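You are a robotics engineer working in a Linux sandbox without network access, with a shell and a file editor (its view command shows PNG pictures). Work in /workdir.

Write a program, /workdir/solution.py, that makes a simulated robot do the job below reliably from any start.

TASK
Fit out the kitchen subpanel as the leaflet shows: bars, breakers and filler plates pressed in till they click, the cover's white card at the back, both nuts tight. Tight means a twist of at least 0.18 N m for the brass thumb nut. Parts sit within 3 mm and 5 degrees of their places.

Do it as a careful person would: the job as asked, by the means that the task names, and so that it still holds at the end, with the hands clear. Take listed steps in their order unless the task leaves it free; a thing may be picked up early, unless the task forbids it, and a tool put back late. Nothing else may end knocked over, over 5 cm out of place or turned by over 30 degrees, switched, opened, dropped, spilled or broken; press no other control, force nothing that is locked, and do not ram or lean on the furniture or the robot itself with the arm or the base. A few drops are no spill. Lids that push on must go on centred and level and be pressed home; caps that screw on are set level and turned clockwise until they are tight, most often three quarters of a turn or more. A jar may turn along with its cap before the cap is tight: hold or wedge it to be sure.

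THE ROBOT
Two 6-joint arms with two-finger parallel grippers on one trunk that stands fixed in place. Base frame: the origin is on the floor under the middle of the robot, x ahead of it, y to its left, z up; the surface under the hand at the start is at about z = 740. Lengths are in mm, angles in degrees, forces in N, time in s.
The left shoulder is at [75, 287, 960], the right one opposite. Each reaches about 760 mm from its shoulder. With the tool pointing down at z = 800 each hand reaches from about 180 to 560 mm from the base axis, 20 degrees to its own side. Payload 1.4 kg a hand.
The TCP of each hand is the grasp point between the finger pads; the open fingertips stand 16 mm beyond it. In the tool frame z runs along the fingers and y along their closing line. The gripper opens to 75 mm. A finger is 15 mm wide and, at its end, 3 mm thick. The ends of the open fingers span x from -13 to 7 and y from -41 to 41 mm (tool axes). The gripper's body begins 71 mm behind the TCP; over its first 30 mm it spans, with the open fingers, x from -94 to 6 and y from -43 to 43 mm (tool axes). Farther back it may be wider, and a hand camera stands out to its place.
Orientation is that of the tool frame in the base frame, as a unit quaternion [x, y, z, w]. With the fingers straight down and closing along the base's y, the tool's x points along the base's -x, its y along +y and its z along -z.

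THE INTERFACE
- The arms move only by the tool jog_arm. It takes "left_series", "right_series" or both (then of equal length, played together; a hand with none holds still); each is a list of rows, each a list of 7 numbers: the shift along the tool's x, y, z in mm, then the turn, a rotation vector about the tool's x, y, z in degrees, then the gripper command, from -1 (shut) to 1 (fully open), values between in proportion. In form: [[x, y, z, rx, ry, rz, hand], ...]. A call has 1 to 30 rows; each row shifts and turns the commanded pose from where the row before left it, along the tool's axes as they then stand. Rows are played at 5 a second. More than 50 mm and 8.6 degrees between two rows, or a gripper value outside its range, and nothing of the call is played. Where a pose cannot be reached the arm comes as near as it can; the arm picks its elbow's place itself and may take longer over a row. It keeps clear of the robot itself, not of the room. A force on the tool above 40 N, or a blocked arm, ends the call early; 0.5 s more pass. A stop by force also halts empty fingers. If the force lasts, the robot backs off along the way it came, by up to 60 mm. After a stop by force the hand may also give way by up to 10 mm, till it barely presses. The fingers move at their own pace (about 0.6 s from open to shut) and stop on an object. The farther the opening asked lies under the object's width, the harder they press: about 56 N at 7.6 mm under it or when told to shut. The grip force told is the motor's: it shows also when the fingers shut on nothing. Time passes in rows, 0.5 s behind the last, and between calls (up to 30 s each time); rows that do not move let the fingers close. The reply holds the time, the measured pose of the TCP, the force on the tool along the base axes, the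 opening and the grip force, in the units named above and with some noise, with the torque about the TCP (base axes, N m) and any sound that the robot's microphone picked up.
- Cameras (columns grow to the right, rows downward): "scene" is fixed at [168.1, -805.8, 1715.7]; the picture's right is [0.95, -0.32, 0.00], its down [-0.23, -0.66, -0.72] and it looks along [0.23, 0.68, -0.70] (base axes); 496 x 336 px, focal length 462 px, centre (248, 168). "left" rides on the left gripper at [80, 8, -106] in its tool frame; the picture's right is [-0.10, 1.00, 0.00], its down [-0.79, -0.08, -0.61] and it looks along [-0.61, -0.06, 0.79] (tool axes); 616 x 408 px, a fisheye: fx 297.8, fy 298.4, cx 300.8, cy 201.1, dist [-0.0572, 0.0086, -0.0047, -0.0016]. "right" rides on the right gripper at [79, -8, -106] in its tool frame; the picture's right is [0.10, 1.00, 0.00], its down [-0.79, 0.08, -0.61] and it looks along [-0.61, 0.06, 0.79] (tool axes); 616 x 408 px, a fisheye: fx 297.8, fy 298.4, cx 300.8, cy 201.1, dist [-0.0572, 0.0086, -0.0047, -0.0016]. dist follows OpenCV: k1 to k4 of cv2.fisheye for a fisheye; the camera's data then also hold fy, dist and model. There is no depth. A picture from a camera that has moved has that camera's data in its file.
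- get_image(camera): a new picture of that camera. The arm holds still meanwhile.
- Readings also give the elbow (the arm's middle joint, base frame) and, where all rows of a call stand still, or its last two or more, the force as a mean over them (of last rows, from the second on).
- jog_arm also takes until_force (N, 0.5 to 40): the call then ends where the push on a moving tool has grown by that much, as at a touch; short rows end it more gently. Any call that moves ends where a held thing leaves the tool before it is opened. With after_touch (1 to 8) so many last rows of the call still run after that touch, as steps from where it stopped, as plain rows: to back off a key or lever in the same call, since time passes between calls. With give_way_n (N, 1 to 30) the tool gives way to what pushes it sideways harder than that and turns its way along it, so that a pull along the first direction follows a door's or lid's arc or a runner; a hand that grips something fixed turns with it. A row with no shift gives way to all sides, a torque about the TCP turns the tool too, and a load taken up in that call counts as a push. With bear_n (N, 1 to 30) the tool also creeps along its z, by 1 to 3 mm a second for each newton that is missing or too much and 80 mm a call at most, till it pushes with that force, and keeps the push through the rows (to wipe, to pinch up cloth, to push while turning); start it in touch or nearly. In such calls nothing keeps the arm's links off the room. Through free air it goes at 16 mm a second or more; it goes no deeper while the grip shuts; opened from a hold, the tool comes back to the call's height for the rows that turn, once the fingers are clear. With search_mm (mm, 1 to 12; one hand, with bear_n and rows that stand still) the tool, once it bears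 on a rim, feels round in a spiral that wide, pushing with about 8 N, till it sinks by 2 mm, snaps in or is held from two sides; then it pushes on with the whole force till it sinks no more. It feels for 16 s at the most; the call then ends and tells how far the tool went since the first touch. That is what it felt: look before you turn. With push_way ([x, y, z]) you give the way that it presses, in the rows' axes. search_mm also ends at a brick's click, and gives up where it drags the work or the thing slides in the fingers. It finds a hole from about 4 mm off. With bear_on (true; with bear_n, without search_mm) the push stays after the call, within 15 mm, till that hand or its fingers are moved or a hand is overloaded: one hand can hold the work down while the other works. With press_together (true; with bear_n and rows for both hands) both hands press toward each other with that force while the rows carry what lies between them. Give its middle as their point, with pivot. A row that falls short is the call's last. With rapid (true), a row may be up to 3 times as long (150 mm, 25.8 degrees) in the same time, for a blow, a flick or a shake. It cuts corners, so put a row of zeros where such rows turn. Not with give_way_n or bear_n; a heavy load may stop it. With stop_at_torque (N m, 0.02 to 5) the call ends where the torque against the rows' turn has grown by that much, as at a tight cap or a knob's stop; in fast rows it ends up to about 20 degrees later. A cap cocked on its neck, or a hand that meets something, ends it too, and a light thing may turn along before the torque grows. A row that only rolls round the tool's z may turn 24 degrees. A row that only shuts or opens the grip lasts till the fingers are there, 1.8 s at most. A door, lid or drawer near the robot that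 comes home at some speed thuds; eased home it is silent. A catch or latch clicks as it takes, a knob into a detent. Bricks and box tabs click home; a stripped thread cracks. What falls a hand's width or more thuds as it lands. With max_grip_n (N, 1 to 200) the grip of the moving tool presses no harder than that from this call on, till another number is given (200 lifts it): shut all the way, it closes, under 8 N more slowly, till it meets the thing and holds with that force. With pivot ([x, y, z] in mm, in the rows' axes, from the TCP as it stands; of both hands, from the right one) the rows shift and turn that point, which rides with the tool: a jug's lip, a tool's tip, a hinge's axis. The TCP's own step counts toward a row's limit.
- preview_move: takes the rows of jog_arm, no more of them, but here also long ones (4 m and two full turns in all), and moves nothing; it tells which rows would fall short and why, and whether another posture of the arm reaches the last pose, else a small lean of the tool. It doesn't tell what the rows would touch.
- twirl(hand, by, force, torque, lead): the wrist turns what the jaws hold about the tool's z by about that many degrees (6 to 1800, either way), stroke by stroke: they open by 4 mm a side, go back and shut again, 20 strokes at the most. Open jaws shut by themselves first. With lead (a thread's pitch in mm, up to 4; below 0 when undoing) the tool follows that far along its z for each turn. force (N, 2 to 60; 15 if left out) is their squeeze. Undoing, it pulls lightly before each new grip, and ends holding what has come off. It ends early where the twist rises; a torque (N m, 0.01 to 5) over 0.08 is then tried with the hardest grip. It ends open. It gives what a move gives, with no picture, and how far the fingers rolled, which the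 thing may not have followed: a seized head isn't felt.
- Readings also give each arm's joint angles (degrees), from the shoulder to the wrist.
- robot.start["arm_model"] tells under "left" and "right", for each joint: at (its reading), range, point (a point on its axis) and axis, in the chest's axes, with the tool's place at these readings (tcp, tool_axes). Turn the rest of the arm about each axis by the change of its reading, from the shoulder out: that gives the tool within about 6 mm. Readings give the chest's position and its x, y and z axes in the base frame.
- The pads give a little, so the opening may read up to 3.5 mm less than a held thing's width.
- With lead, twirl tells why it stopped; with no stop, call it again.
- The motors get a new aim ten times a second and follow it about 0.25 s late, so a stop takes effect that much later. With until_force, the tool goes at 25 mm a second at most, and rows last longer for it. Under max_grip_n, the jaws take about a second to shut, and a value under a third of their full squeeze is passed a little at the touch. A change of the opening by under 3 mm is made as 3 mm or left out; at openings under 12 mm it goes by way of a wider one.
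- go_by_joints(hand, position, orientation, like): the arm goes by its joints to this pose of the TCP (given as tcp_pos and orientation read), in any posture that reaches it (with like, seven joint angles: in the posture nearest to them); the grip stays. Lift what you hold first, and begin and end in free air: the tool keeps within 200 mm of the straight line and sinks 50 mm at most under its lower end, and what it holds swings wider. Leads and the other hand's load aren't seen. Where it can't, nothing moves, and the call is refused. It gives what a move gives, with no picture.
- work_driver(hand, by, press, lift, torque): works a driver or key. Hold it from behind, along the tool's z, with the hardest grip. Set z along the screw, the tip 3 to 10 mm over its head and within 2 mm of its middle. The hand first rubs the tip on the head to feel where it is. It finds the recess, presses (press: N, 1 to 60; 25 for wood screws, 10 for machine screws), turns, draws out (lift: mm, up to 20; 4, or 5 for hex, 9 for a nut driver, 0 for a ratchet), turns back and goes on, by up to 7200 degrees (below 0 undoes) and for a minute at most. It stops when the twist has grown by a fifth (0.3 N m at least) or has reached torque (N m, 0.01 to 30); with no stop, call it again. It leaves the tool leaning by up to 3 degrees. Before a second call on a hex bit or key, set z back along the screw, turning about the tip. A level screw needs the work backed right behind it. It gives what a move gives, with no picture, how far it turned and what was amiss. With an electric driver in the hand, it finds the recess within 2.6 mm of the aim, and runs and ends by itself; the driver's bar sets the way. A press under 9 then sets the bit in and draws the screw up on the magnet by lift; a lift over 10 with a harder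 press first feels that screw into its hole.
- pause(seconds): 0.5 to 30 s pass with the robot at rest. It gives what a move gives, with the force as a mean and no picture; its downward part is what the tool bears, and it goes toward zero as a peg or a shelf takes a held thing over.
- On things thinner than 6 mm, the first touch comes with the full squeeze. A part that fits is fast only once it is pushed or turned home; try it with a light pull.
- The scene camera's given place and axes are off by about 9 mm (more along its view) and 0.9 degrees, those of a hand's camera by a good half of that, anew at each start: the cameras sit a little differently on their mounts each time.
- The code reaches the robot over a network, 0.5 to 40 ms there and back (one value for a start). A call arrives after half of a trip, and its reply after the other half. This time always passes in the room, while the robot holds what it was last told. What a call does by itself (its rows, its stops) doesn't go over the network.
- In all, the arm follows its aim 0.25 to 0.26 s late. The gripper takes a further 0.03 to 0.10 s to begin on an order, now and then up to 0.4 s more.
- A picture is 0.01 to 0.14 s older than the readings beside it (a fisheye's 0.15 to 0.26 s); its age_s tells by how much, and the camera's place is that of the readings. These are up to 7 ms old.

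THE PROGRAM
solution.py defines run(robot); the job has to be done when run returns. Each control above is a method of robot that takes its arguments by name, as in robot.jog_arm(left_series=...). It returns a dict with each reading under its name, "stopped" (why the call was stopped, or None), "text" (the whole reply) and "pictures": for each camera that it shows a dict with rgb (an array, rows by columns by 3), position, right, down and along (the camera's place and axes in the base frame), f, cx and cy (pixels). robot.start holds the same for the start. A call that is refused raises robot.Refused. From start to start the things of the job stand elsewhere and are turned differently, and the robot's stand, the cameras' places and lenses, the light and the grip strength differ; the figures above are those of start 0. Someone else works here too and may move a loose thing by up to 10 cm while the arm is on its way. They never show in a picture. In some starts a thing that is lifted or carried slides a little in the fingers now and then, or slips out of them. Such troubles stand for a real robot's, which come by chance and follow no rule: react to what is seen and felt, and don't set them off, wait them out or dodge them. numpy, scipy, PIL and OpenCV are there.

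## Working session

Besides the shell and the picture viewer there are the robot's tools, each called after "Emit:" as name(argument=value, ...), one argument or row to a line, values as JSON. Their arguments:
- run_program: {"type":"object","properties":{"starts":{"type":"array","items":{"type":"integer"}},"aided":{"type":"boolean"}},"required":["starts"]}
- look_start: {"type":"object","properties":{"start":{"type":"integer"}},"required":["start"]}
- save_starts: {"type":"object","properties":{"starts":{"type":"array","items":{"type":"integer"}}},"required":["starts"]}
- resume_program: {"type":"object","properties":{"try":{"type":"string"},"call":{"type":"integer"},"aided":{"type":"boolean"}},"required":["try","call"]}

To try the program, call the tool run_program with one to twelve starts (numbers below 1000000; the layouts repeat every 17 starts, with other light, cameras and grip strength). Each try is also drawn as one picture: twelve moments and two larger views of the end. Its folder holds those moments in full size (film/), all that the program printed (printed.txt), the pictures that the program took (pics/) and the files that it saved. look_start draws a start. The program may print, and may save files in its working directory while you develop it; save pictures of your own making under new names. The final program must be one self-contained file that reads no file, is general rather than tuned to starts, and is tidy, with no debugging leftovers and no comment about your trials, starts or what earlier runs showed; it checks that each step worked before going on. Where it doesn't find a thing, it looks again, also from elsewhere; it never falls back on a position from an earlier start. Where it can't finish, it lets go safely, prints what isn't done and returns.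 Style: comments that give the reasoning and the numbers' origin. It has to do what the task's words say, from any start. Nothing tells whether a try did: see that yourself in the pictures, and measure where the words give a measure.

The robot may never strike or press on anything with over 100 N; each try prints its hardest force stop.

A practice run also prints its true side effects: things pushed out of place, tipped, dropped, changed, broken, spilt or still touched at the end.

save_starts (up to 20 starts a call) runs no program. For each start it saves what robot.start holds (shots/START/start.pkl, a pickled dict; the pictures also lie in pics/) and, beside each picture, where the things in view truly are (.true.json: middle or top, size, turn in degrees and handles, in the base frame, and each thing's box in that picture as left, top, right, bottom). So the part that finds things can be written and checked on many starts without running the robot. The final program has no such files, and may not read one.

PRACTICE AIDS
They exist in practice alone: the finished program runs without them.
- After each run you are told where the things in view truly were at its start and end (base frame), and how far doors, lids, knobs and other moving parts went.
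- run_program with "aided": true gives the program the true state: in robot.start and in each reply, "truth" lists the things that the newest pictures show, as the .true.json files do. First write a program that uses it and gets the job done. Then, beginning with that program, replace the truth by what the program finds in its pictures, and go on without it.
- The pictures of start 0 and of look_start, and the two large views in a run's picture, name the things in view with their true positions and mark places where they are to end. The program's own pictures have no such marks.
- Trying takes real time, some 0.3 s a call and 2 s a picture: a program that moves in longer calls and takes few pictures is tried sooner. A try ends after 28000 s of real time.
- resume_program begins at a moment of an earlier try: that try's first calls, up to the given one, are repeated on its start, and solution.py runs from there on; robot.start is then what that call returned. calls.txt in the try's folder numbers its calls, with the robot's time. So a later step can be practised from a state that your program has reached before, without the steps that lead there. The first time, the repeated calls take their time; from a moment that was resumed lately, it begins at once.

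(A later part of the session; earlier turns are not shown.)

```bash
cd /workdir; cat src/50*.py src/60*.py
```

```text
# ---------------------------------------------------------------------------------------------
# What is known: one Kalman filter over the arms' errors and the poses of all things
# ---------------------------------------------------------------------------------------------


class Belief:
    """Joint covariance of its members' errors. Each member keeps its own estimate and can correct it."""

    def __init__(self):
        self.cover, self.members = np.zeros((0, 0)), []

    def join(self, member, cover):
        member.block = slice(len(self.cover), len(self.cover) + len(cover))
        self.cover = np.pad(self.cover, (0, len(cover)))
        self.cover[member.block, member.block] = cover
        self.members.append(member)

    def snapshot(self):
        return self.cover.copy(), [dict(vars(member)) for member in self.members]

    def restore(self, snapshot):
        self.cover = snapshot[0].copy()
        for member, state in zip(self.members, snapshot[1]):
            vars(member).update(state)

    def rows(self, member, matrix):
        """A matrix over one member's errors, widened to all errors."""
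        wide = np.zeros((len(matrix), len(self.cover)))
        wide[:, member.block] = matrix
        return wide

    def redefine(self, member, rows, noise):
        """The member's errors become these combinations of all errors, plus new noise."""
        self.cover[member.block] = rows @ self.cover
        self.cover[:, member.block] = self.cover @ rows.T
        self.loosen(member, noise)

    def loosen(self, member, noise):
        self.cover[member.block, member.block] += noise

    def doubt(self, rows):
        return rows @ self.cover @ rows.T

    def update(self, rows, information, pull):
        """Take in a measurement of rows @ errors, given by its normal equations."""
        shared = self.cover @ rows.T
        gain = shared @ np.linalg.inv(np.eye(len(rows)) + information @ rows @ shared)
        self.cover -= gain @ information @ shared.T
        self.cover = (self.cover + self.cover.T) / 2
        correction = gain @ pull
        for member in self.members:
            member.correct(correction[member.block])

    def measure(self, rows, values, deviations):
        information = np.diag(1 / np.broadcast_to(deviations, len(rows)) ** 2)
        self.update(rows, information, information @ values)


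class Thing:
    """A thing of the job. It rests in the room, or rides on a parent: an arm or another thing."""

    def __init__(self, belief, name, kind):
        self.belief, self.name, self.kind, self.shape = belief, name, kind, kind.shape
        self.parent, self.local = None, None  # no pose until it is found
        self.as_gripped = None  # where it sat in the hand at the first look
        belief.join(self, np.eye(6))

    @property
    def pose(self):
        return self.local if self.parent is None else self.parent.pose @ self.local

    @property
    def root(self):
        return self.parent.root if isinstance(self.parent, Thing) else self

    @property
    def middle(self):
        return carry(self.pose, self.shape.middle)

    def correct(self, step):
        if self.local is not None:
            self.local = self.local @ nudge(step, self.shape.middle)

    def twist_map(self, about):
        return twist_map(self.pose @ shift(*self.shape.middle), about)

    def twist_rows(self, about):
        """How the errors move the thing, as a step round a base point."""
        rows = self.belief.rows(self, self.twist_map(about))
        return rows if self.parent is None else rows + self.parent.twist_rows(about)

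    def rows_from(self, other):
        """How the errors move the thing, in its own frame, as seen from an arm or another thing."""
        middle = self.middle
        rows = self.twist_rows(middle) - (0 if other is None else other.twist_rows(middle))
        return np.linalg.solve(self.twist_map(middle), rows)

    def doubt_in(self, frame, cover):
        """A covariance of steps in the axes of any frame, as one of the thing's own errors."""
        rows = np.linalg.solve(self.twist_map(frame[:3, 3]), twist_map(frame, frame[:3, 3]))
        return rows @ cover @ rows.T

    def sliding(self, mm):
        """The covariance of a slide by about so much: between the pads if a hand holds it, else over the ground."""
        degrees = np.degrees(mm / self.shape.radius)
        if self.root.parent is None:
            return self.doubt_in(shift(*self.middle), spread([mm, mm, mm / 10], [degrees / 10, degrees / 10, degrees]))
        if self.kind.large:  # its weight also tips it across the pads
            return self.doubt_in(self.parent.pose, spread(mm, 2 * mm))
        return self.doubt_in(self.parent.pose @ shift(z=10), spread([mm, 0.4, mm], [0.7, 1.3 * mm, 0.7]))

    def put(self, local, parent, cover):
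        """Start anew from this pose."""
        self.local, self.parent = local, parent
        self.belief.redefine(self, self.belief.rows(self, np.zeros((6, 6))), cover)

    def hand_over(self, parent, noise):
        """From now on it rides on another parent (None: it rests)."""
        self.belief.redefine(self, self.rows_from(parent), noise)
        self.local = self.pose if parent is None else inverse(parent.pose) @ self.pose
        self.parent = parent

    def lay(self, up, height):
        """It is known to lie flat, with this axis of its own up and its middle at that height."""
        rows, up = self.twist_rows(self.middle), self.pose[:3, :3] @ up
        self.belief.measure(rows[2:5], [height - self.middle[Z], up[Y], -up[X]], [0.2, 0.004, 0.004])


# ---------------------------------------------------------------------------------------------
# The arms
# ---------------------------------------------------------------------------------------------

# The motors' readings miss the true joint angles by an offset, by play in the gears and by sag under
# gravity; the arm's base and the hand are a little off too. The sizes of these errors come from
# fitting this model to camera poses seen in pictures, which it then gives to 1 mm and 0.2 degrees.
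OFFSETS, LOOSE, SAG, BASE, HAND = (slice(6 * k, 6 * k + 6) for k in range(5))
PLAY = np.array([0.08, 0.07, 0.12, 0.15, 0.15, 0.15])  # degrees
ARM_DOUBT = np.r_[[0.8, 1.0, 1.0, 2.5, 2.0, 3.5], PLAY, [0, 0.05, 0.15, 0.4, 0.4, 0],
                  [9, 6, 7], np.radians([0.4, 1.0, 0]), [0.7, 0.7, 0.7], np.radians([0.3, 0.3, 0])]
USUAL_SAG = (0, 0, 0.1, 0.6, 0.6, 0)  # degrees for each N m
LINK_MASSES = (0.0, 1.2, 1.0, 0.35, 0.35, 0.7)  # kg, rough: they only scale the sag
LINK_MIDDLES = ((0, 0, 0), (0, 0, 132), (122, 0, 30), (0, 0, 0), (0, 0, 0), (-4, 0, -56))
STIFFNESS = np.array([80, 80, 80, 10, 10, 10])  # of the joints, N m to the radian, measured by pushing on the bench


class Setback(Exception):
    """A step did not go as planned. The part is then looked at, and planned for, anew."""


class Arm:
    """One arm: its errors as far as they are known, and its moves, given as true poses of the tool."""

    def __init__(self, robot, side, belief):
        self.robot, self.side, self.belief, self.base = robot, side, belief, arm_base(side)
        s = SIDES[side]  # the camera's place in the tool frame, from the robot's description
        axes = [[-0.0975 * s, -0.787, -0.6093], [0.9952, -0.0777 * s, -0.0592 * s], [-0.0008 * s, -0.612, 0.7908]]
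        self.mount = self.given_mount = make_pose(Rotation.from_matrix(axes).as_matrix(), (79.6, 7.9 * s, -105.7))
        self.bench_colour, self.pictures_taken = BENCH_COLOUR.copy(), 0
        self.held, self.taken_at, self.grip, self.clicked = None, None, 1.0, False
        self.errors, self.angles = np.zeros(len(ARM_DOUBT)), None
        self.errors[SAG] = USUAL_SAG
        belief.join(self, np.diag(ARM_DOUBT**2))
        self.take_reading(robot.start)
        self.aim = self.read  # where the last row was meant to end

    # ----- where it truly is

    def torques(self, frames):
        """Gravity's torque on each joint, N m."""
        weights = [(carry(frame, middle), mass) for frame, middle, mass in zip(frames, LINK_MIDDLES, LINK_MASSES)]
        return np.array([
            sum(np.cross(point - frame[:3, 3], (0, 0, -9.81e-3 * mass)) for point, mass in weights[k:]) @ frame[:3, axis]
            for k, (frame, axis) in enumerate(zip(frames, JOINT_AXES))])

    def true_pose(self, read):
        angles, errors = joint_angles(self.base, read), self.errors
        sag = errors[SAG] * self.torques(joint_frames(self.base, angles))
        angles = angles + errors[OFFSETS] + errors[LOOSE] + sag
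        return tool_pose(self.base @ nudge(errors[BASE]), angles) @ nudge(errors[HAND])

    @property
    def pose(self):
        if self.known_pose is None:
            self.known_pose = self.true_pose(self.read)
        return self.known_pose

    def correct(self, step):
        self.errors = self.errors + step
        self.known_pose = None

    def twist_rows(self, about):
        frames = joint_frames(self.base, self.angles + self.errors[OFFSETS])
        joints = np.radians([twist_map(frame, about)[:, 3 + axis] for frame, axis in zip(frames, JOINT_AXES)]).T
        return self.belief.rows(self, np.hstack([
            joints, joints, joints * self.torques(frames), twist_map(self.base, about), twist_map(self.pose, about)]))

    def take_reading(self, reply):
        self.opening = reply[self.side + "_grip_width"]
        self.stand_at(make_pose(Rotation.from_quat(reply[self.side + "_orientation"]).as_matrix(), reply[self.side + "_tcp_pos"]))

    def stand_at(self, read):
        """The play of each joint that has moved is drawn anew, and the model drifts a little."""
        angles = joint_angles(self.base, read)
        moved = np.abs(angles - (angles if self.angles is None else self.angles))
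        keep, noise = np.ones(len(self.errors)), np.zeros(len(self.errors))
        keep[LOOSE] = np.exp(-moved / 2)
        noise[LOOSE], noise[OFFSETS] = PLAY**2 * (1 - keep[LOOSE] ** 2), 0.005**2 * moved
        self.belief.redefine(self, self.belief.rows(self, np.diag(keep)), np.diag(noise))
        self.errors, self.read, self.angles, self.known_pose = self.errors * keep, read, angles, None

    def doubt_more(self):
        self.belief.loosen(self, np.diag(np.isin(np.arange(len(self.errors)), np.r_[LOOSE]) * 0.5**2))

    def recall(self, read):
        """Think the arm back to an earlier reading, or forward to the present one."""
        if gap(self.read, read)[0] > 0.5:
            self.stand_at(read)

    def reading_for(self, pose):
        """What the motors have to read for the tool to be truly at this pose."""
        read = within_reach(self.base, pose @ inverse(self.pose) @ self.read)
        for _ in range(3):
            read = within_reach(self.base, read @ inverse(self.true_pose(read)) @ pose)
        return read

    def motor_angles(self, poses, longest=np.inf):
        """The same as joint angles, roughly (to half a degree) but for many poses at once."""
        return joint_angles(self.base @ nudge(self.errors[BASE]), poses, longest) - self.errors[OFFSETS]

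    def rough_poses(self, angles):
        """The inverse of motor_angles."""
        return tool_pose(self.base @ nudge(self.errors[BASE]), angles + self.errors[OFFSETS])

    def drawn_in(self, pose):
        """The pose, brought so near that the elbow is bent by 25 degrees: a straighter one crawls and sways."""
        return self.rough_poses(self.motor_angles(pose, 504))

    # ----- its camera

    def learn_bench_colour(self, features):
        """The bench fills much of every picture: follow the commonest colour near the last estimate."""
        colour = self.bench_colour
        for _ in range(4):
            bench = features[(np.abs(features - colour) < (0.06, 0.06, 1.0)).all(1)]
            if len(bench) < 1500:
                return
            colour = np.append(np.median(bench[:, :2], 0), np.percentile(bench[:, 2], 60))
        self.pictures_taken += 1
        self.bench_colour += (colour - self.bench_colour) / min(self.pictures_taken, 8)

    def picture(self):
        return View(self.robot.get_image(camera=self.side)["pictures"][self.side], self)

    def find_mount(self, views):
        """The camera sits some 4 mm and 0.3 degrees off its given place; the fingers' outline tells how."""
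        half = views[0].opening / 2
        shape = Shape([(stuff, corners + (0, sign * half, 0)) for sign in (-1, 1) for stuff, corners in finger_solids(sign)], 1.5)
        rows = np.linalg.inv(twist_map(shift(*shape.middle), self.mount[:3, 3]))
        cover = rows @ spread(3.7, 0.3) @ rows.T

        def outline(edges):
            points = shape.points[edges.samples]
            return (edges.materials == ANY).any(0) & (points[:, Z] > np.where(points[:, X] > 0, -42, -29))

        body = Body(shape, inverse(self.given_mount))
        best = max((Fit(view, body, [], cover, outline) for view in views), key=lambda fit: fit.match * fit.size)
        body.pose = body.pose @ nudge(best.step, shape.middle)
        fits = [Fit(view, body, [], cover / 100, outline) for view in views]
        stiffness = np.linalg.inv(cover)
        step = np.linalg.solve(stiffness + sum(fit.information for fit in fits),
                               sum(fit.pull for fit in fits) - stiffness @ best.step)
        self.mount = inverse(body.pose @ nudge(step, shape.middle))
        return best.match

    # ----- its moves

    def play(self, path, start=None, may_stop=False, **options):
        """Play poses, as the motors read them, one to a row if the row's limits allow. Tells whether all were played.

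        Rows are steps of the command. Counted from the present reading, they make up for the arm's lag as well.
        """
        path = [self.read if start is None else start, *path]
        path[1:] = [pose for a, b in zip(path, path[1:]) for pose in between(a, b, 48, 8.4)]
        steps = [step_of(inverse(a) @ b) for a, b in zip(path, path[1:])]
        rows = [[*step[:3].tolist(), *np.degrees(step[3:]).tolist(), self.grip] for step in steps]
        for first in range(0, len(rows), 30):
            try:
                reply = self.robot.jog_arm(**{self.side + "_series": rows[first:first + 30]}, **options)
            except self.robot.Refused as refusal:
                raise Setback(f"a move was refused: {refusal}") from None
            self.take_reading(reply)
            self.aim = self.read if reply["stopped"] else path[min(first + 30, len(rows))]
            for sound in re.findall(r"\b(?:snap|pop)\b", reply["text"]):  # a part clicks in, or is pulled out
                self.clicked = sound == "snap"
            if self.held and self.opening < 4:
                raise Setback(f"the {self.held.name} slipped out of the fingers")
            if reply["stopped"] and not may_stop:
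                raise Setback(reply["stopped"])
            if reply["stopped"]:
                return False
        return True

    def wait(self, rows):
        return self.play([self.aim] * rows, self.aim, True)

    def follow(self, poses, mm=25.0, **options):
        """Move the tool through these true poses, straight from one to the next."""
        path = [self.reading_for(pose) for a, b in zip([self.pose, *poses], poses) for pose in between(a, b, mm, 7.6)]
        return self.play(path + 2 * path[-1:], **options)  # still rows, since pictures are a quarter second old

    def line(self, pose, mm=25.0):
        self.follow([pose], mm)

    def home_in(self, pose, tolerance, tries=3):
        """The soft joints leave the tool up to 5 mm off; each further move takes out most of what is left."""
        for _ in range(tries):
            if np.less(gap(self.pose, pose), (tolerance, 1.5)).all():
                break
            self.line(pose)
        return gap(self.pose, pose)[0]

    def swing_angles(self, poses, mm):
        """Joint angles, row by row, that turn evenly from pose to pose, which stays within reach all the way."""
        rows = [self.angles]
        for pose in poses:
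            start, end = rows[-1], joint_angles(self.base, self.reading_for(pose))
            tools = tool_pose(self.base, np.linspace(start, end, 21))
            largest = np.max([gap(a, b) for a, b in zip(tools, tools[1:])], 0)
            rows += list(np.linspace(start, end, int(20 * max(largest / (mm, mm / 5.6))) + 2)[1:])
        return np.array(rows)

    def set_opening(self, opening, wait=True):
        self.grip = float(np.clip(opening / 37.5 - 1, -1, 1))
        if wait and not (self.wait(1) or self.wait(1)):  # a jolt as the fingers meet or leave a part may stop them once
            raise Setback("the fingers are stopped by force")

    def press(self, force):
        """Push the held part straight down with that force, then ease off till the arm bears on nothing.

        The joints are springs. Each is aimed past its place by the torque that the push asks of it, which
        leaves no force to the side; a command that simply lay deeper would shove the enclosure about.
        """
        frames, about = joint_frames(self.base, self.angles), carry(self.read @ self.held.local, self.held.shape.middle)
        levers = np.array([twist_map(frame, about)[Z, 3 + axis] for frame, axis in zip(frames, JOINT_AXES)]) / 1000
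        shares = [*np.linspace(0.3, 1, 8), 1, 1, 1, 0.7, 0.4, 0.15, 0, 0] if force else [0, 0]
        angles = self.angles - np.degrees(np.outer(shares, force * levers / STIFFNESS))
        self.play(list(tool_pose(self.base, np.clip(angles, JOINT_LOW, JOINT_HIGH))), self.aim, True)

    def outline(self):
        """Points on the hand and its load, in the tool's frame."""
        points = [skin(PALM, 500), finger_points(np.eye(4)[None], np.array([[self.opening, 37.5 * (self.grip + 1)]]))[0]]
        return np.vstack(points + [carry(self.held.local, skin(self.held.shape))] if self.held else points)
```

```bash
cd /workdir; cat src/70*.py
```

```text
# ---------------------------------------------------------------------------------------------
# The work place
# ---------------------------------------------------------------------------------------------


class Kind:
    """A sort of thing: its shape, the colour that gives it away, the turns onto its other stable faces,
    and the turns round its z that leave it the same."""

    def __init__(self, solids, key, tips=(), sameness=(0,)):
        self.shape, self.key, self.sameness = Shape(solids), key, turn(Z, sameness)
        self.rests = np.array([shift(z=-carry(tip, self.shape.corners)[:, Z].min()) @ tip for tip in (np.eye(4), *tips)])
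        self.large = self.shape.radius > 100
        # Large things lie flat on the bench; small ones may lean on the carrier or on each other.
        self.slack = spread([20, 20, 0.5], [0.1, 0.1, 8]) if self.large else spread(4, 9)
        turns = turn(Z, [180]) if self.large else make_pose(Rotation.create_group("O").as_matrix(), np.zeros((24, 3)))
        self.turns = shift(*self.shape.middle) @ turns @ shift(*-self.shape.middle)

    def alike(self, poses, other):
        """Which of the poses are within a quarter of its size and 25 degrees of another."""
        close = np.linalg.norm(carry(poses, self.shape.middle) - carry(other, self.shape.middle), axis=-1) < self.shape.radius / 2
        traces = np.einsum("...ij,kij->...k", poses[..., :3, :3], (other @ self.sameness)[:, :3, :3])
        return close & (traces.max(-1) > 1 + 2 * np.cos(np.radians(25)))


BREAKERS = {"red": RED, "blue": BLUE, "green": GREEN, "yellow": YELLOW, "black": BLACK}
KINDS = {
    "enclosure": Kind(enclosure_solids(), GREY),
    "cover": Kind(cover_solids(), WHITE),
    "leaflet": Kind(leaflet_solids(), WHITE),
    **{f"{name} breaker": Kind(breaker_solids(colour, 2 if colour == BLACK else 1), colour,
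                               [*turn(Y, [90, -90]), *turn(X, [90, -90])]) for name, colour in BREAKERS.items()},
    "carrier": Kind(carrier_solids(), PLY),
    "neutral bar": Kind(bar_solids(WHITE, STEEL, 56, 8), WHITE, turn(X, [90]), (0, 180)),
    "ground bar": Kind(bar_solids(GREEN, COPPER, 40, 6), GREEN, turn(X, [90]), (0, 180)),
    "filler": Kind(filler_solids(), WHITE, turn(Y, [90, 180]), (0, 180)),
    "nut": Kind(nut_solids(), BRASS, turn(Y, [53, 90, 180]), np.arange(0, 360, 15)),  # at 53 it rests on collar and head
}
COUNTS = {"red breaker": 2, "blue breaker": 2, "filler": 2, "nut": 2}


GOOD_MATCH = 0.45  # true poses match 0.6 to 0.8 of their edges, chance ones under 0.4
Trial = collections.namedtuple("Trial", "match size belief")


class World:
    """The arms and the things, kept up to date from the pictures."""

    def __init__(self, robot):
        self.robot, self.belief = robot, Belief()
        self.arms = {side: Arm(robot, side, self.belief) for side in SIDES}
        self.things = [Thing(self.belief, name, kind) for name, kind in KINDS.items() for _ in range(COUNTS.get(name, 1))]
        self.lost, self.view = set(self.things), None  # things that have to be looked for; the latest picture
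        self.enclosure, self.cover, self.carrier = (self.named(name)[0] for name in ("enclosure", "cover", "carrier"))

    @property
    def panel(self):
        """The enclosure; once the cover is on and hides it, the cover stands for both."""
        return self.enclosure.root

    def named(self, name):
        return [thing for thing in self.things if thing.name.endswith(name)]

    def known(self, but=None):
        """The things that have been seen, though some may have been moved since."""
        return [thing for thing in self.things if thing.local is not None and thing is not but]

    def found(self, but=None):
        return [thing for thing in self.known(but) if thing.root not in self.lost]

    def evidence(self, thing, views):
        return [Evidence(view, [other for other in self.found(thing) if other.root is not thing], thing.kind) for view in views]

    def fit(self, view, thing, pose, cover):
        camera = inverse(view.pose)
        others = [Body(other.shape, camera @ other.pose) for other in self.known(thing)
                  if other.root not in self.lost or other.root is thing]
        return Fit(view, Body(thing.shape, camera @ pose), others + view.fingers(), cover + spread(0.1, 0.05))

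    def take_in(self, view, things=None):
        """Correct the belief by all things that the view shows, the largest in the picture first."""
        view.arm.recall(view.read)
        fits, camera = {}, view.pose[:3, 3]
        for thing in sorted(things or self.found(), key=lambda t: np.linalg.norm(t.middle - camera) / t.shape.radius):
            self.belief.loosen(thing, spread(0.05, np.degrees(0.05 / thing.shape.radius)))  # the models' own error
            cover, distance = self.belief.doubt(thing.rows_from(view.arm)), np.linalg.norm(thing.middle - camera)
            starts = [(thing.pose, cover)]
            if thing.kind.large and np.sqrt(np.trace(cover[:3, :3])) > distance / 60:
                # With over 5 px of doubt an edge may be taken for its neighbour, so the colours have a say too.
                climbed = climb(self.evidence(thing, [view]), thing.shape, thing.pose, 2 * cover, 1200, 140, 12)
                narrow = np.linalg.inv(np.linalg.inv(cover) + np.linalg.inv(spread(4, 1.5)))
                starts += [(climbed, cover), (climbed, narrow), (thing.pose, narrow)]
            fit, pose = max(((self.fit(view, thing, *start), start[0]) for start in starts), key=lambda pair: pair[0].match)
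            fits[thing], start = fit, step_of(inverse(thing.pose) @ pose, thing.shape.middle)
            if fit.size > 12 and fit.match > (0.5 if len(starts) > 1 else 0.38) and fit.surprise < 60:
                self.belief.update(thing.rows_from(view.arm), fit.information, fit.pull + fit.information @ start)
        return fits

    def take_bearings(self, view):
        """After a long move the camera may be so far off that one edge is taken for the next. All things at once tell."""
        about, camera = view.pose[:3, 3], inverse(view.pose)
        bodies = {thing: Body(thing.shape, camera @ thing.pose) for thing in self.found()}
        rows = self.enclosure.twist_rows(about) - view.arm.twist_rows(about)
        if np.trace(self.belief.doubt(rows)[:3, :3]) < 1:
            return
        edges = {thing: Edges(view, body, [other for other in bodies.values() if other is not body] + view.fingers(), 120)
                 for thing, body in bodies.items() if thing.root.parent is None}
        edges = {thing: some for thing, some in edges.items() if len(some.trust)}
        if sum(some.trust.sum() for some in edges.values()) > 40:
            jacobian = np.vstack([some.jacobian @ np.linalg.inv(thing.twist_map(about)) for thing, some in edges.items()])
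            trust, scans = np.hstack([some.trust for some in edges.values()]), [some.scan(24) for some in edges.values()]
            step = search_step(jacobian, trust, scans[0][0], np.vstack([scan[1] for scan in scans]), 3 * self.belief.doubt(rows))
            information = jacobian.T @ (jacobian * trust[:, None]) * 4 / trust.sum()  # it counts as four points good to a pixel
            self.belief.update(rows, information, information @ step)

    def glance(self, arm):
        """Take a picture in; gives the fit of each thing."""
        view, held = arm.picture(), arm.held
        self.view = view
        self.take_bearings(view)
        if held:
            # Every picture shows a held part from the same side and so has the same small bias, which must not add up.
            if held.as_gripped is not None:
                held.put(held.as_gripped, arm, held.sliding(0.9))
            if self.follow(held):
                held.as_gripped = None
        fits = self.take_in(view)
        if held and held.as_gripped is None:
            held.as_gripped = held.local
        return fits

    def look(self, arm, reach=280):
        """Glance. Of the things within reach, follow those that have shifted and note those that are gone."""
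        before, fits = self.belief.snapshot(), self.glance(arm)
        resting = [fit for thing, fit in fits.items() if thing.root.parent is None]
        if sum(fit.size * (fit.match - 0.4) for fit in resting) < -2:
            # When nothing fits, the camera is at fault: the arm still swayed, or it is farther off than usual.
            self.belief.restore(before)
            arm.wait(3)
            arm.doubt_more()
            fits = self.glance(arm)
        view = self.view
        for thing in self.known():
            if thing.parent is None and np.linalg.norm(thing.middle - view.pose[:3, 3]) < reach + thing.shape.radius / 2:
                fit = fits.get(thing) or self.fit(view, thing, thing.pose, thing.sliding(0.5))
                if fit.size > 20 and fit.match < 0.45 and self.follow(thing):
                    fit = fits[thing] = self.take_in(view, [thing])[thing]
                if fit.size > 20 and fit.match < (0.15 if thing.kind.key == PLY else 0.3):  # plywood on wood hardly shows
                    self.lost.add(thing)
                elif fit.size > 20 and fit.match > 0.55:
                    self.lost.discard(thing)
        return fits

    def follow(self, thing):
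        """Adopt a pose some mm away if that matches the latest picture clearly better."""
        tight, wide = (self.fit(self.view, thing, thing.pose, thing.sliding(mm)) for mm in (0.8, 4))
        if wide.match < max(tight.match + 0.08 + 4 / (wide.size + 1), 0.5) or wide.size < tight.size / 2:
            return False
        thing.correct(wide.step)
        self.belief.loosen(thing, thing.sliding(2))
        return True

    def trial(self, thing, pose, views, wide):
        """Suppose a thing to be at a pose and take in the views: how well its edges match, and the belief after that."""
        before, present = self.belief.snapshot(), [(arm, arm.read) for arm in self.arms.values()]
        thing.put(pose if thing.parent is None else inverse(thing.parent.pose) @ pose, thing.parent, wide)
        fits = [self.take_in(view, [thing])[thing] for view in views]
        for arm, read in present:
            arm.recall(read)
        after = self.belief.snapshot()
        self.belief.restore(before)
        size = sum(fit.size for fit in fits)
        return Trial(sum(fit.match * fit.size for fit in fits) / (size + 20), size, after)

    def choose(self, thing, options, views, wide):
        """Adopt the pose whose edges match best, with some regard for its colours' gain, if it matches well enough."""
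        trials = [self.trial(thing, pose, views, wide) for pose, _ in options]
        most = max(gain for _, gain in options)
        merits = [trial.match + gain / most + 0.04 * (pose[Z, Z] > 0.95) for trial, (pose, gain) in zip(trials, options)]
        best = trials[np.argmax(merits)]
        if most <= 0 or best.match < GOOD_MATCH:
            return False
        self.belief.restore(best.belief)
        self.lost.discard(thing)
        self.settle(thing)
        return True

    def settle(self, thing):
        """If a small thing seems to lie flat on the bench or the carrier's board, then it does so exactly."""
        doubt = np.diag(self.belief.doubt(thing.twist_rows(thing.middle))) ** 0.5
        for rest, floor in itertools.product(thing.kind.rests, (TABLE, TABLE + BOARD) if thing.parent is None else ()):
            up, height = rest[Z, :3], floor + carry(rest, thing.shape.middle)[Z]
            lean = np.abs(thing.pose[:2, :3] @ up) / (3 * doubt[[4, 3]] + 1.3 / thing.shape.radius)
            if lean.max() < 1 and thing.pose[Z, :3] @ up > 0 and abs(height - thing.middle[Z]) < 3 * doubt[Z] + 2:
                return thing.lay(up, height)

    def locate(self, thing, views, floors=(TABLE, TABLE + BOARD)):
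        """Find a thing anywhere in these views."""
        kind, evidence = thing.kind, self.evidence(thing, views)
        if kind.large:
            floors = [TABLE + RIM * (thing is self.panel is self.cover)]
        poses = guesses(evidence, kind, floors)
        for _ in range(3):
            if not len(poses):
                break
            options = candidates(evidence, kind, poses)
            if kind.large and thing.local is not None:  # it looks much the same either way round, but a shove doesn't turn it so
                options = [(pose if pose[:3, X] @ thing.pose[:3, X] > 0 else pose @ kind.turns[0], gain) for pose, gain in options]
            near = [piece.view for piece in nearest_views(evidence, kind.shape, options[0][0], 7)]
            if self.choose(thing, options, near, kind.slack / 4):
                return True
            middle = carry(options[0][0], kind.shape.middle)
            poses = poses[np.linalg.norm(carry(poses, kind.shape.middle) - middle, axis=1) > kind.shape.radius]
        return False

    def reconsider(self, thing):
        """Seen from close by, is it perhaps turned otherwise than was thought? Edges and colours must both say so."""
        kind, pose, views = thing.kind, thing.pose, [self.view]
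        evidence = self.evidence(thing, views)
        options = candidates(evidence, kind, np.array([pose, *pose @ kind.turns]))
        gain = ranked(evidence, kind.shape, [pose], 1200)[1][0]
        kept = self.trial(thing, pose, views, thing.sliding(0.8) + spread(0.3, 0.3))
        rivals = [self.trial(thing, rival, views, kind.slack / 16) for rival, more in options
                  if more > gain + abs(gain) / 10 and (kept.match < GOOD_MATCH or not kind.alike(rival, pose))]
        best = max(rivals, key=lambda trial: trial.match, default=kept)
        if best.match > max(kept.match + 0.05, GOOD_MATCH) and best.size > kept.size / 2:
            self.belief.restore(best.belief)
            self.lost.discard(thing)

    def locate_first(self, views):
        """Find the enclosure while the cameras may still be 5 degrees off, so that no two views agree on its place."""
        thing, options = self.enclosure, []
        for view in views:
            evidence = self.evidence(thing, [view])
            poses = guesses(evidence, thing.kind, [TABLE])
            if len(poses):
                options.append((*candidates(evidence, thing.kind, poses)[0], view))
        trials, doubts = [], self.belief.cover.copy()
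        for pose, _, first in sorted(options, key=lambda option: -option[1])[:3]:
            views = sorted(views, key=lambda view: np.abs(view.angles - first.angles).sum() + 999 * (view.arm is not first.arm))
            trials.append((self.trial(thing, pose, views, 2 * thing.kind.slack), views))
        best, views = max(trials, key=lambda pair: pair[0].match)
        # Once more from the best estimates but with the first doubts, so that no early mistake lingers.
        self.belief.restore((doubts, best.belief[1]))
        best = self.trial(thing, shift(*thing.pose[:2, 3], TABLE) @ turn(Z, heading(thing.pose[:3, X])), views, 2 * thing.kind.slack)
        if best.match > GOOD_MATCH:
            self.belief.restore(best.belief)
            self.lost.discard(thing)

    def locate_carrier(self, views):
        """The carrier is hardly told from the bench by colour, but the breakers that stand on it mark its cells."""
        standing = [thing.pose for thing in self.named("breaker") if thing not in self.lost and thing.pose[Z, Z] > 0.97]
        options = []
        for pose, cell, way in itertools.product(standing, CELLS, (90, -90)):
            pose = shift(*pose[:2, 3], TABLE) @ turn(Z, heading(pose[:3, X]) + way) @ shift(*-cell)
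            apart = np.linalg.norm(carry(inverse(pose), np.array(standing)[:, :3, 3])[:, None, :2] - CELLS, axis=2)
            options.append((pose, 20 + np.exp(-((apart.min(1) / 8) ** 2)).sum()))
        options.sort(key=lambda option: -option[1])
        options = [(pose, gain) for k, (pose, gain) in enumerate(options)
                   if gain > options[0][1] - 1.2 and all(gap(pose, other)[0] > 15 for other, _ in options[:k])]
        return bool(options) and self.choose(self.carrier, options[:8], views, spread([5, 5, 0.3], [0.05, 0.05, 1.5]))
```

```bash
cd /workdir; cat src/80*.py
```

```text
# ---------------------------------------------------------------------------------------------
# Free space
# ---------------------------------------------------------------------------------------------


@functools.cache
def skin(shape, count=300):
    """Points on a shape's edges and faces."""
    return np.float32(np.vstack([shape.points, Dots(shape, count).points]))


def finger_points(tools, openings):
    """For each pose of the tool, points on both fingers at each of its openings."""
    aside = np.float32(tools[:, None, None, :3, Y] * openings[:, :, None, None] / 2)
    points = [carry(np.float32(tools), skin(FINGERS[sign], 80))[:, None] + sign * aside for sign in (-1, 1)]
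    return np.concatenate(points, 1).reshape(len(tools), -1, 3)


class Terrain:
    """The height of the highest thing on each square mm. What is clear of it can be lifted straight up."""

    CORNER, SIZE = np.array([-120, -950]), (1100, 1900)
    TIGHT, ROOMY, WIDE = 1, 4, 10  # margins, mm: the least for fingers, what they should have, and that for all else

    def __init__(self, bodies):
        self.heights = np.full(self.SIZE, TABLE, np.float32)
        for body in [*bodies, Body(SHOULDER_PLATE, np.eye(4))]:
            self.stamp(body.shape, body.pose)
        self.widened = {margin: cv2.dilate(self.heights, np.uint8(np.hypot(*np.indices([2 * margin + 1] * 2) - margin) < margin + 0.5))
                        for margin in (self.TIGHT, self.ROOMY, self.WIDE)}

    def stamp(self, shape, pose):
        for planes, corners in zip(np.split(shape.planes @ inverse(pose), shape.first_plane[1:]), shape.solids):
            rows, columns = (slice(cells.min(), cells.max() + 1) for cells in self.cells(carry(pose, corners)))
            x, y = (cells + corner for cells, corner in zip(np.ogrid[rows, columns], self.CORNER))
            tops, bottoms = [], []
            for a, b, c, d in planes:
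                (bottoms if c < 0 else tops).append(-(a * x + b * y + d) / np.copysign(abs(c) + 1e-9, c + 0.0))
            top, patch = np.min(tops, 0), self.heights[rows, columns]
            np.maximum(patch, top, out=patch, where=top > np.max(bottoms, 0))

    def cells(self, points):
        return tuple(np.clip((points[..., k] + np.float32(0.5 - self.CORNER[k])).astype(np.int32), 0, self.SIZE[k] - 1) for k in (X, Y))

    def clearance(self, points, margin):
        """The least height of each set of points over whatever is within the margin of them."""
        return (points[..., Z] - self.widened[margin][self.cells(points)]).min(-1)

    def crowding(self, tools, widths, openings, least=1.0):
        """A cost for each grasp: none where the hand has room to close, infinite where it would strike something."""
        cost = np.where(self.clearance(carry(np.float32(tools), skin(PALM, 500)), self.WIDE) > 3 * least, 0, np.inf)
        for some in np.array_split(np.flatnonzero(cost == 0), len(tools) // 100 + 1):
            if len(some):
                points = finger_points(tools[some], np.linspace(widths[some], openings[some], 3).T)
                cost[some] = np.select([self.clearance(points, margin) > least for margin in (self.ROOMY, self.TIGHT)], [0, 0.25], np.inf)
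        return cost


# ---------------------------------------------------------------------------------------------
# Grasps
# ---------------------------------------------------------------------------------------------

ACROSS = {X: turn(Z, 90), Y: np.eye(4), Z: turn(X, 90)}  # turns that lay the tool's closing line along an axis
GAPE = 14.0  # the fingers come down this much wider than the part: twice their error of aim, and as much again
PAD = np.array([(x, 0, z) for z in np.arange(14.5, -8, -1.5) for x in np.arange(5.2, 0.89 * z - 18.2, -1.5)])


def handles(name):
    """Where a part has two parallel faces: closing line, width, points between them, finger depths, and a cost."""
    if name.endswith("breaker"):
        sides, width = [(0, 0, 50), (0, 0, 28), (0, -24, 28), (0, 24, 28)], 36.6 if name == "black breaker" else 17.6
        return [(ACROSS[Y], 41.8, [(-4, 0, 51), (0, 0, 51), (4, 0, 51), (0, 0, 53)], (2.5, 5), 0),
                (ACROSS[X], width, sides, (8,), 0),
                (ACROSS[Z], 57.6, [(0, -9, 28.8)], (3, 6), 0.4),
                (ACROSS[Z], 44.2, [(x, y, 22) for x in {0, round(width / 2 - 8.8), round(8.8 - width / 2)} for y in (-31, 31)], (3, 6), 0.2)]
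    if name.endswith("bar"):
        end = KINDS[name].shape.high[X] - 17  # of the metal block
        along = np.array([0, -1, 1]) * (end - 10)
        return [(ACROSS[Y], 15.8, [(x, 0, 7) for x in along], (1, 4.5), 0),
                (ACROSS[Y], 12.2, [(x, 0, 17) for x in along], (0, 2.5), 0.3),
                (ACROSS[Z], 22, [(x, 0, 11) for x in along], (1, 4.5), 0.1),
                *[(ACROSS[X], 2 * end, [(0, 0, 17.5)], (0, 3), 0.1)] * int(2 * end + GAPE < 75)]
    if name == "filler":
        return [(ACROSS[Y], 48.8, [(0, 0, 11)], (0, 2, 6), 0), (ACROSS[X], 17.6, [(0, 0, 11)], (2, 6), 0),
                (ACROSS[Z], 15, [(0, 0, 7.5)], (2, 6), 0.1)]
    if name == "nut":
        return [*[(turn(Z, angle), 25.2, [(0, 0, 11)], (2.5, 6), 0) for angle in range(0, 180, 15)],
                (ACROSS[Z], 16, [(0, 0, 8)], (6,), 0.1)]
    # The cover hangs from one knob. Only pads that close along its length bear its weight's torque without creeping.
    return [(turn(Z, 90 + angle), 21.2, [(-120, 0, 14), (120, 0, 14)], (7, 9.5), abs(angle) / 100) for angle in range(-20, 21, 10)]


Grasps = collections.namedtuple("Grasps", "pose width cost family")  # arrays; the tool's pose is in the part's frame


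def distances(shape, points):
    """Like shape.distance for any array of points, but quick, since it gives 2 mm for all that are farther off."""
    near = ((points > shape.low - 2) & (points < shape.high + 2)).all(-1)
    result = np.full(near.shape, 2.0)
    result[near] = shape.distance(points[near])
    return result


def pad_area(shape, tools, widths):
    """The lesser of the areas (square mm) in which the two pads meet the shape when they are that far apart."""
    pads = [carry(tools @ shift(y=sign * widths / 2), PAD) for sign in (-1, 1)]
    return np.sum(distances(shape, np.array(pads)) < 0.6, -1).min(0) * 1.5**2


@functools.cache
def grasps(name):
    """Every 10 degrees round each closing line, both ways round, where the pads meet the part and nothing else does."""
    shape, found = KINDS[name].shape, []
    for family, (across, width, aims, depths, cost) in enumerate(handles(name)):
        for aim, depth in itertools.product(aims, depths):
            tools = shift(*aim) @ across @ turn(Y, np.arange(0, 360, 10).repeat(2)) @ turn(Z, 36 * [0, 180]) @ shift(z=depth - FINGER_TIP)
            hand = np.hstack([finger_points(tools, np.full((len(tools), 1), width + 3.2)), carry(np.float32(tools), skin(PALM, 500))])
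            area, lever = pad_area(shape, tools, width), np.linalg.norm(aim - shape.middle)
            found += [(tools[k], width, cost + 20 / area[k] + lever / 80, family)
                      for k in np.flatnonzero((distances(shape, hand).min(1) > 1.4) & (area > 30))]
    return Grasps(*map(np.array, zip(*found)))


# ---------------------------------------------------------------------------------------------
# Routes: a part may have to be set down and taken anew, to change hands or to be turned
# ---------------------------------------------------------------------------------------------

# grasp is how the part will sit in the hand, approach how the hand comes to it; they differ if it is taken askew.
Hop = collections.namedtuple("Hop", "arm grasp approach width opening family target final")
STEEPEST = -0.33  # no tool leans farther than 70 degrees: its body would be on the bench


def strain(arm, tools, rise=0, least=2.0):
    """A cost for each pose of the tool: it grows with the tool's lean, toward the joints' limits and as the elbow straightens."""
    cost = np.full(len(tools), np.inf)
    near = np.flatnonzero((tools[:, Z, Z] < STEEPEST) & (np.linalg.norm(tools[:, :2, 3] - arm.base[:2, 3], axis=1) < 750))
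    angles = np.array([arm.motor_angles(shift(z=height) @ tools[near]) for height in {0, rise}])
    room, bend = joint_room(angles).min(0), angles[..., 2].min(0) - STRETCHED
    cost[near] = 1 + tools[near, Z, Z] + 0.6 * np.exp(-np.abs(room) / 4) + 1.5 * np.exp(-((bend / 13) ** 2))
    cost[near[room < least]] = np.inf
    return cost


class Router:
    """Finds the cheapest chain of hops from where a part is to one of its goals.

    costs[place, arm, grasp] is the price of that arm holding the part so at that place. Place 0 is
    where it is now, then come the goals, then spots to set it down. A hop keeps its arm and grasp.
    """

    def __init__(self, world, thing, failures):
        self.world, self.thing, self.arms = world, thing, list(world.arms.values())
        self.terrain, self.grasps, self.least = Terrain(world.known(thing)), grasps(thing.name), 1.0
        self.held = thing.parent in self.arms
        if self.held:  # its present grasp comes last; that is measured, so it needs less of a margin
            present = inverse(thing.local), thing.parent.opening + 0.6, 0, -1
            self.grasps = Grasps(*(np.append(column, [value], 0) for column, value in zip(self.grasps, present)))
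            self.least = 0.2
        self.prices = 1 + self.grasps.cost + 0.7 * np.array([[failures[arm, k] for k in self.grasps.family] for arm in self.arms])
        self.openings = np.minimum(self.grasps.width + GAPE, 75)
        self.regrasp = self.held and failures[thing.parent, -1] > 0

    def costs_at(self, place, rise=0):
        tools = place @ self.grasps.pose
        costs = np.array([strain(arm, tools, rise, 1 + self.least) for arm in self.arms])
        some = np.flatnonzero(costs.min(0) < np.inf)
        costs[:, some] += self.terrain.crowding(tools[some], self.grasps.width[some], self.openings[some], self.least)
        return costs

    def costs_to_fit(self, goal, rise):
        """At its seat the hand's lean counts double, and the camera should see the part over the walls."""
        sight = carry(goal @ self.grasps.pose, np.linspace(self.arms[0].mount[:3, 3] * (1, 0, 1), (12, 0, -8), 40))
        costs = 2 * self.costs_at(goal, rise) + 0.3 * (self.terrain.clearance(sight, Terrain.TIGHT) < 0)
        costs[:, -1] += np.inf if self.regrasp else 0
        return costs

    def askew(self, costs, approaches, openings):
        """Closing fingers pull a light part round to themselves. So where a grasp can't be had, try approaches near it."""
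        thing, random, count = self.thing, np.random.default_rng(0), 60000
        grasp = random.choice(np.flatnonzero((thing.pose @ self.grasps.pose)[:, Z, Z] < 0.3), count)
        skew = 50 * random.uniform(0, 1, count)
        steps = np.c_[random.uniform(-3, 3, (count, 3)), unit(random.normal(0, (1, 0.3, 1), (count, 3))) * np.radians(skew)[:, None]]
        tries, widths = self.grasps.pose[grasp] @ nudge(steps, (0, 0, 10)), self.grasps.width[grasp]
        gapes = np.minimum(widths + GAPE + 0.4 * skew, 75)
        own = Terrain([thing])
        for number, arm in enumerate(self.arms):
            price = strain(arm, thing.pose @ tries, 15) + 0.4 + skew / 12
            some = np.flatnonzero((price < np.inf) & (costs[number, grasp] == np.inf))[:4000]
            area = pad_area(thing.shape, tries[some], widths[some] / 2)
            price[some] += 40 / (area + 1)
            some = some[area > 35]
            for terrain, closed in ((self.terrain, widths), (own, gapes)):
                price[some] += terrain.crowding(thing.pose @ tries[some], closed[some], gapes[some])
                some = some[price[some] < np.inf]
            for k in some[np.argsort(-price[some])]:
                costs[number, grasp[k]], approaches[number, grasp[k]], openings[number, grasp[k]] = price[k], tries[k], gapes[k]

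    def spots(self, rest):
        """Poses on flat, free ground amid the job's things (there is bench there for sure), and a cost for each."""
        world, shape, terrain, random = self.world, self.thing.shape, self.terrain, np.random.default_rng(0)
        hull = ConvexHull(np.vstack([carry(other.pose, other.shape.corners)[:, :2] for other in world.known()
                                     if other in (world.enclosure, world.cover, world.carrier)]))
        middles = random.uniform(hull.min_bound, hull.max_bound, (4000, 2))
        middles = middles[(middles @ hull.equations[:, :2].T + hull.equations[:, 2]).max(1) < -10 - shape.radius / 4]
        floors = terrain.heights[terrain.cells(middles)]
        spots = shift(*middles.T, floors) @ turn(Z, random.uniform(0, 360, len(middles))) @ shift(*-carry(rest, shape.middle)[:2]) @ rest
        points = skin(shape)[:: len(skin(shape)) // 300]
        foot = carry(np.float32(spots), points[carry(rest, points)[:, Z] < 0.5])
        highest = TABLE + 4 + (RIM if rest[Z, Z] > 0.9 else BOARD)  # what lies on its side might roll off the panel
        spots = spots[(np.abs(terrain.heights[terrain.cells(foot)] - floors[:, None]).max(1) < 0.7) & (floors < highest)]
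        points = carry(np.float32(spots), points)
        cost = np.select([terrain.clearance(points, margin) > -0.7 for margin in (terrain.WIDE, terrain.ROOMY)], [0, 0.3], np.inf)
        cost += np.linalg.norm(carry(spots, shape.middle) - self.thing.middle, axis=1) / 2000 + 0.2 * (rest[Z, Z] < 0.9)
        return spots[cost < np.inf][:900], cost[cost < np.inf][:900]

    def rough_costs(self, spots, wanted):
        """Costs at spots that all have the part the same way up, as if there were nothing but flat ground."""
        costs = np.full((len(spots), *wanted.shape), np.inf, np.float32)
        for number, arm in enumerate(self.arms if len(spots) else ()):
            tools, ground = spots[0] @ self.grasps.pose, carry(spots[0], self.thing.shape.corners)[:, Z].min()
            corners = [carry(tools @ shift(y=sign * self.openings / 2), FINGERS[sign].corners) for sign in (-1, 1)]
            lowest = np.hstack([*corners, carry(tools, PALM.corners) - 2 * self.least])[..., Z].min(1)
            some = np.flatnonzero(wanted[number] & (tools[:, Z, Z] < STEEPEST) & (lowest > ground + self.least))
            for few in np.array_split(some, len(some) // 40 + 1):
                tools = spots[:, None] @ self.grasps.pose[few]
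                costs[:, number, few] = strain(arm, tools.reshape(-1, 4, 4)).reshape(tools.shape[:2])
        return costs

    def cheapest(self, start, goals, ends, stops, wanted):
        """Price, first way (arm and grasp) and first target of the best chain, and whether that is a goal."""
        places = np.vstack([[self.thing.pose], goals, *[spots for spots, _ in stops]])
        costs = np.vstack([np.float32([start, *ends]), *[self.rough_costs(spots, wanted) for spots, _ in stops]]).reshape(len(places), -1)
        fees = np.float32(np.hstack([np.zeros(1 + len(goals)), *[fee for _, fee in stops]]))
        ways = np.flatnonzero(costs.min(0) < np.inf)
        costs, prices, unchecked = costs[:, ways], np.float32(self.prices.ravel()[ways]), set(range(1 + len(goals), len(places)))
        while len(ways):
            to_go = np.full(len(places), np.inf, np.float32)
            to_go[1:1 + len(goals)] = 0
            for _ in range(4):
                live = np.flatnonzero(to_go[1:] < np.inf) + 1
                onward = (costs[live] + to_go[live, None]).min(0) + prices
                to_go = np.minimum(to_go, (costs + onward).min(1) + fees)
            if to_go[0] == np.inf:
                break
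            chain, place = [], 0
            while to_go[place] > 0:
                way = (costs[place] + onward).argmin()
                place = (costs[1:, way] + to_go[1:]).argmin() + 1
                chain.append((np.unravel_index(ways[way], start.shape), place))
            doubtful = unchecked & {place for _, place in chain}
            if not doubtful:
                return to_go[0], chain[0][0], places[chain[0][1]], len(chain) == 1
            for place in doubtful:  # the hand's room is looked at only along promising chains
                costs[place] = np.maximum(costs[place], self.costs_at(places[place]).ravel()[ways])
            unchecked -= doubtful
        return np.inf, None, None, False

    def first_hop(self, goals, rise):
        """Tries the direct way first, then one stop, then more, and only then a grasp askew."""
        thing, ends = self.thing, np.array([self.costs_to_fit(goal, rise) for goal in goals])
        if not np.isfinite(ends).any():
            return None
        start = np.full(self.prices.shape, np.inf) if self.held else self.costs_at(thing.pose, 15)
        if self.held:
            start[self.arms.index(thing.parent), -1] = 0
        approaches, openings = np.array([self.grasps.pose] * 2), np.array([self.openings] * 2)
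        rests, stops = (thing.kind.rests[:, None] @ thing.kind.sameness).reshape(-1, 4, 4), []
        for scope, enough in enumerate((3, 5.5, 8, np.inf)):
            if scope == 1:  # it is set down upright, or lying as it does now
                stops = [self.spots(rests[k]) for k in {0, (rests[:, Z, :3] @ thing.pose[Z, :3]).round(3).argmax()}]
            if scope == 3 and not self.held and not thing.kind.large:
                self.askew(start, approaches, openings)
            wanted = (np.minimum(start, ends.min(0)) < np.inf) | (scope > 1)
            price, way, target, final = self.cheapest(start, goals, ends, stops, wanted)
            if price < enough:
                grasp, width, _, family = (column[way[1]] for column in self.grasps)
                return Hop(self.arms[way[0]], grasp, approaches[way], width, openings[way], family, target, final)
        return None

    def righting_hop(self):
        """The long bar, if on its side, offers no faces by which to stand it up: a finger would be under it.
        It is let go with one edge on the ground, 26 degrees short of upright, and falls the rest of the way."""
        spots = self.spots(np.eye(4))[0][:150]
        leans = [shift(y=8 * k, z=1) @ turn(X, -26 * k) @ shift(y=-8 * k) for k in (-1, 1)]
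        hop = self.first_hop(np.vstack([spots @ lean for lean in leans]), 0) if len(spots) else None
        return hop and hop._replace(final=False)
```

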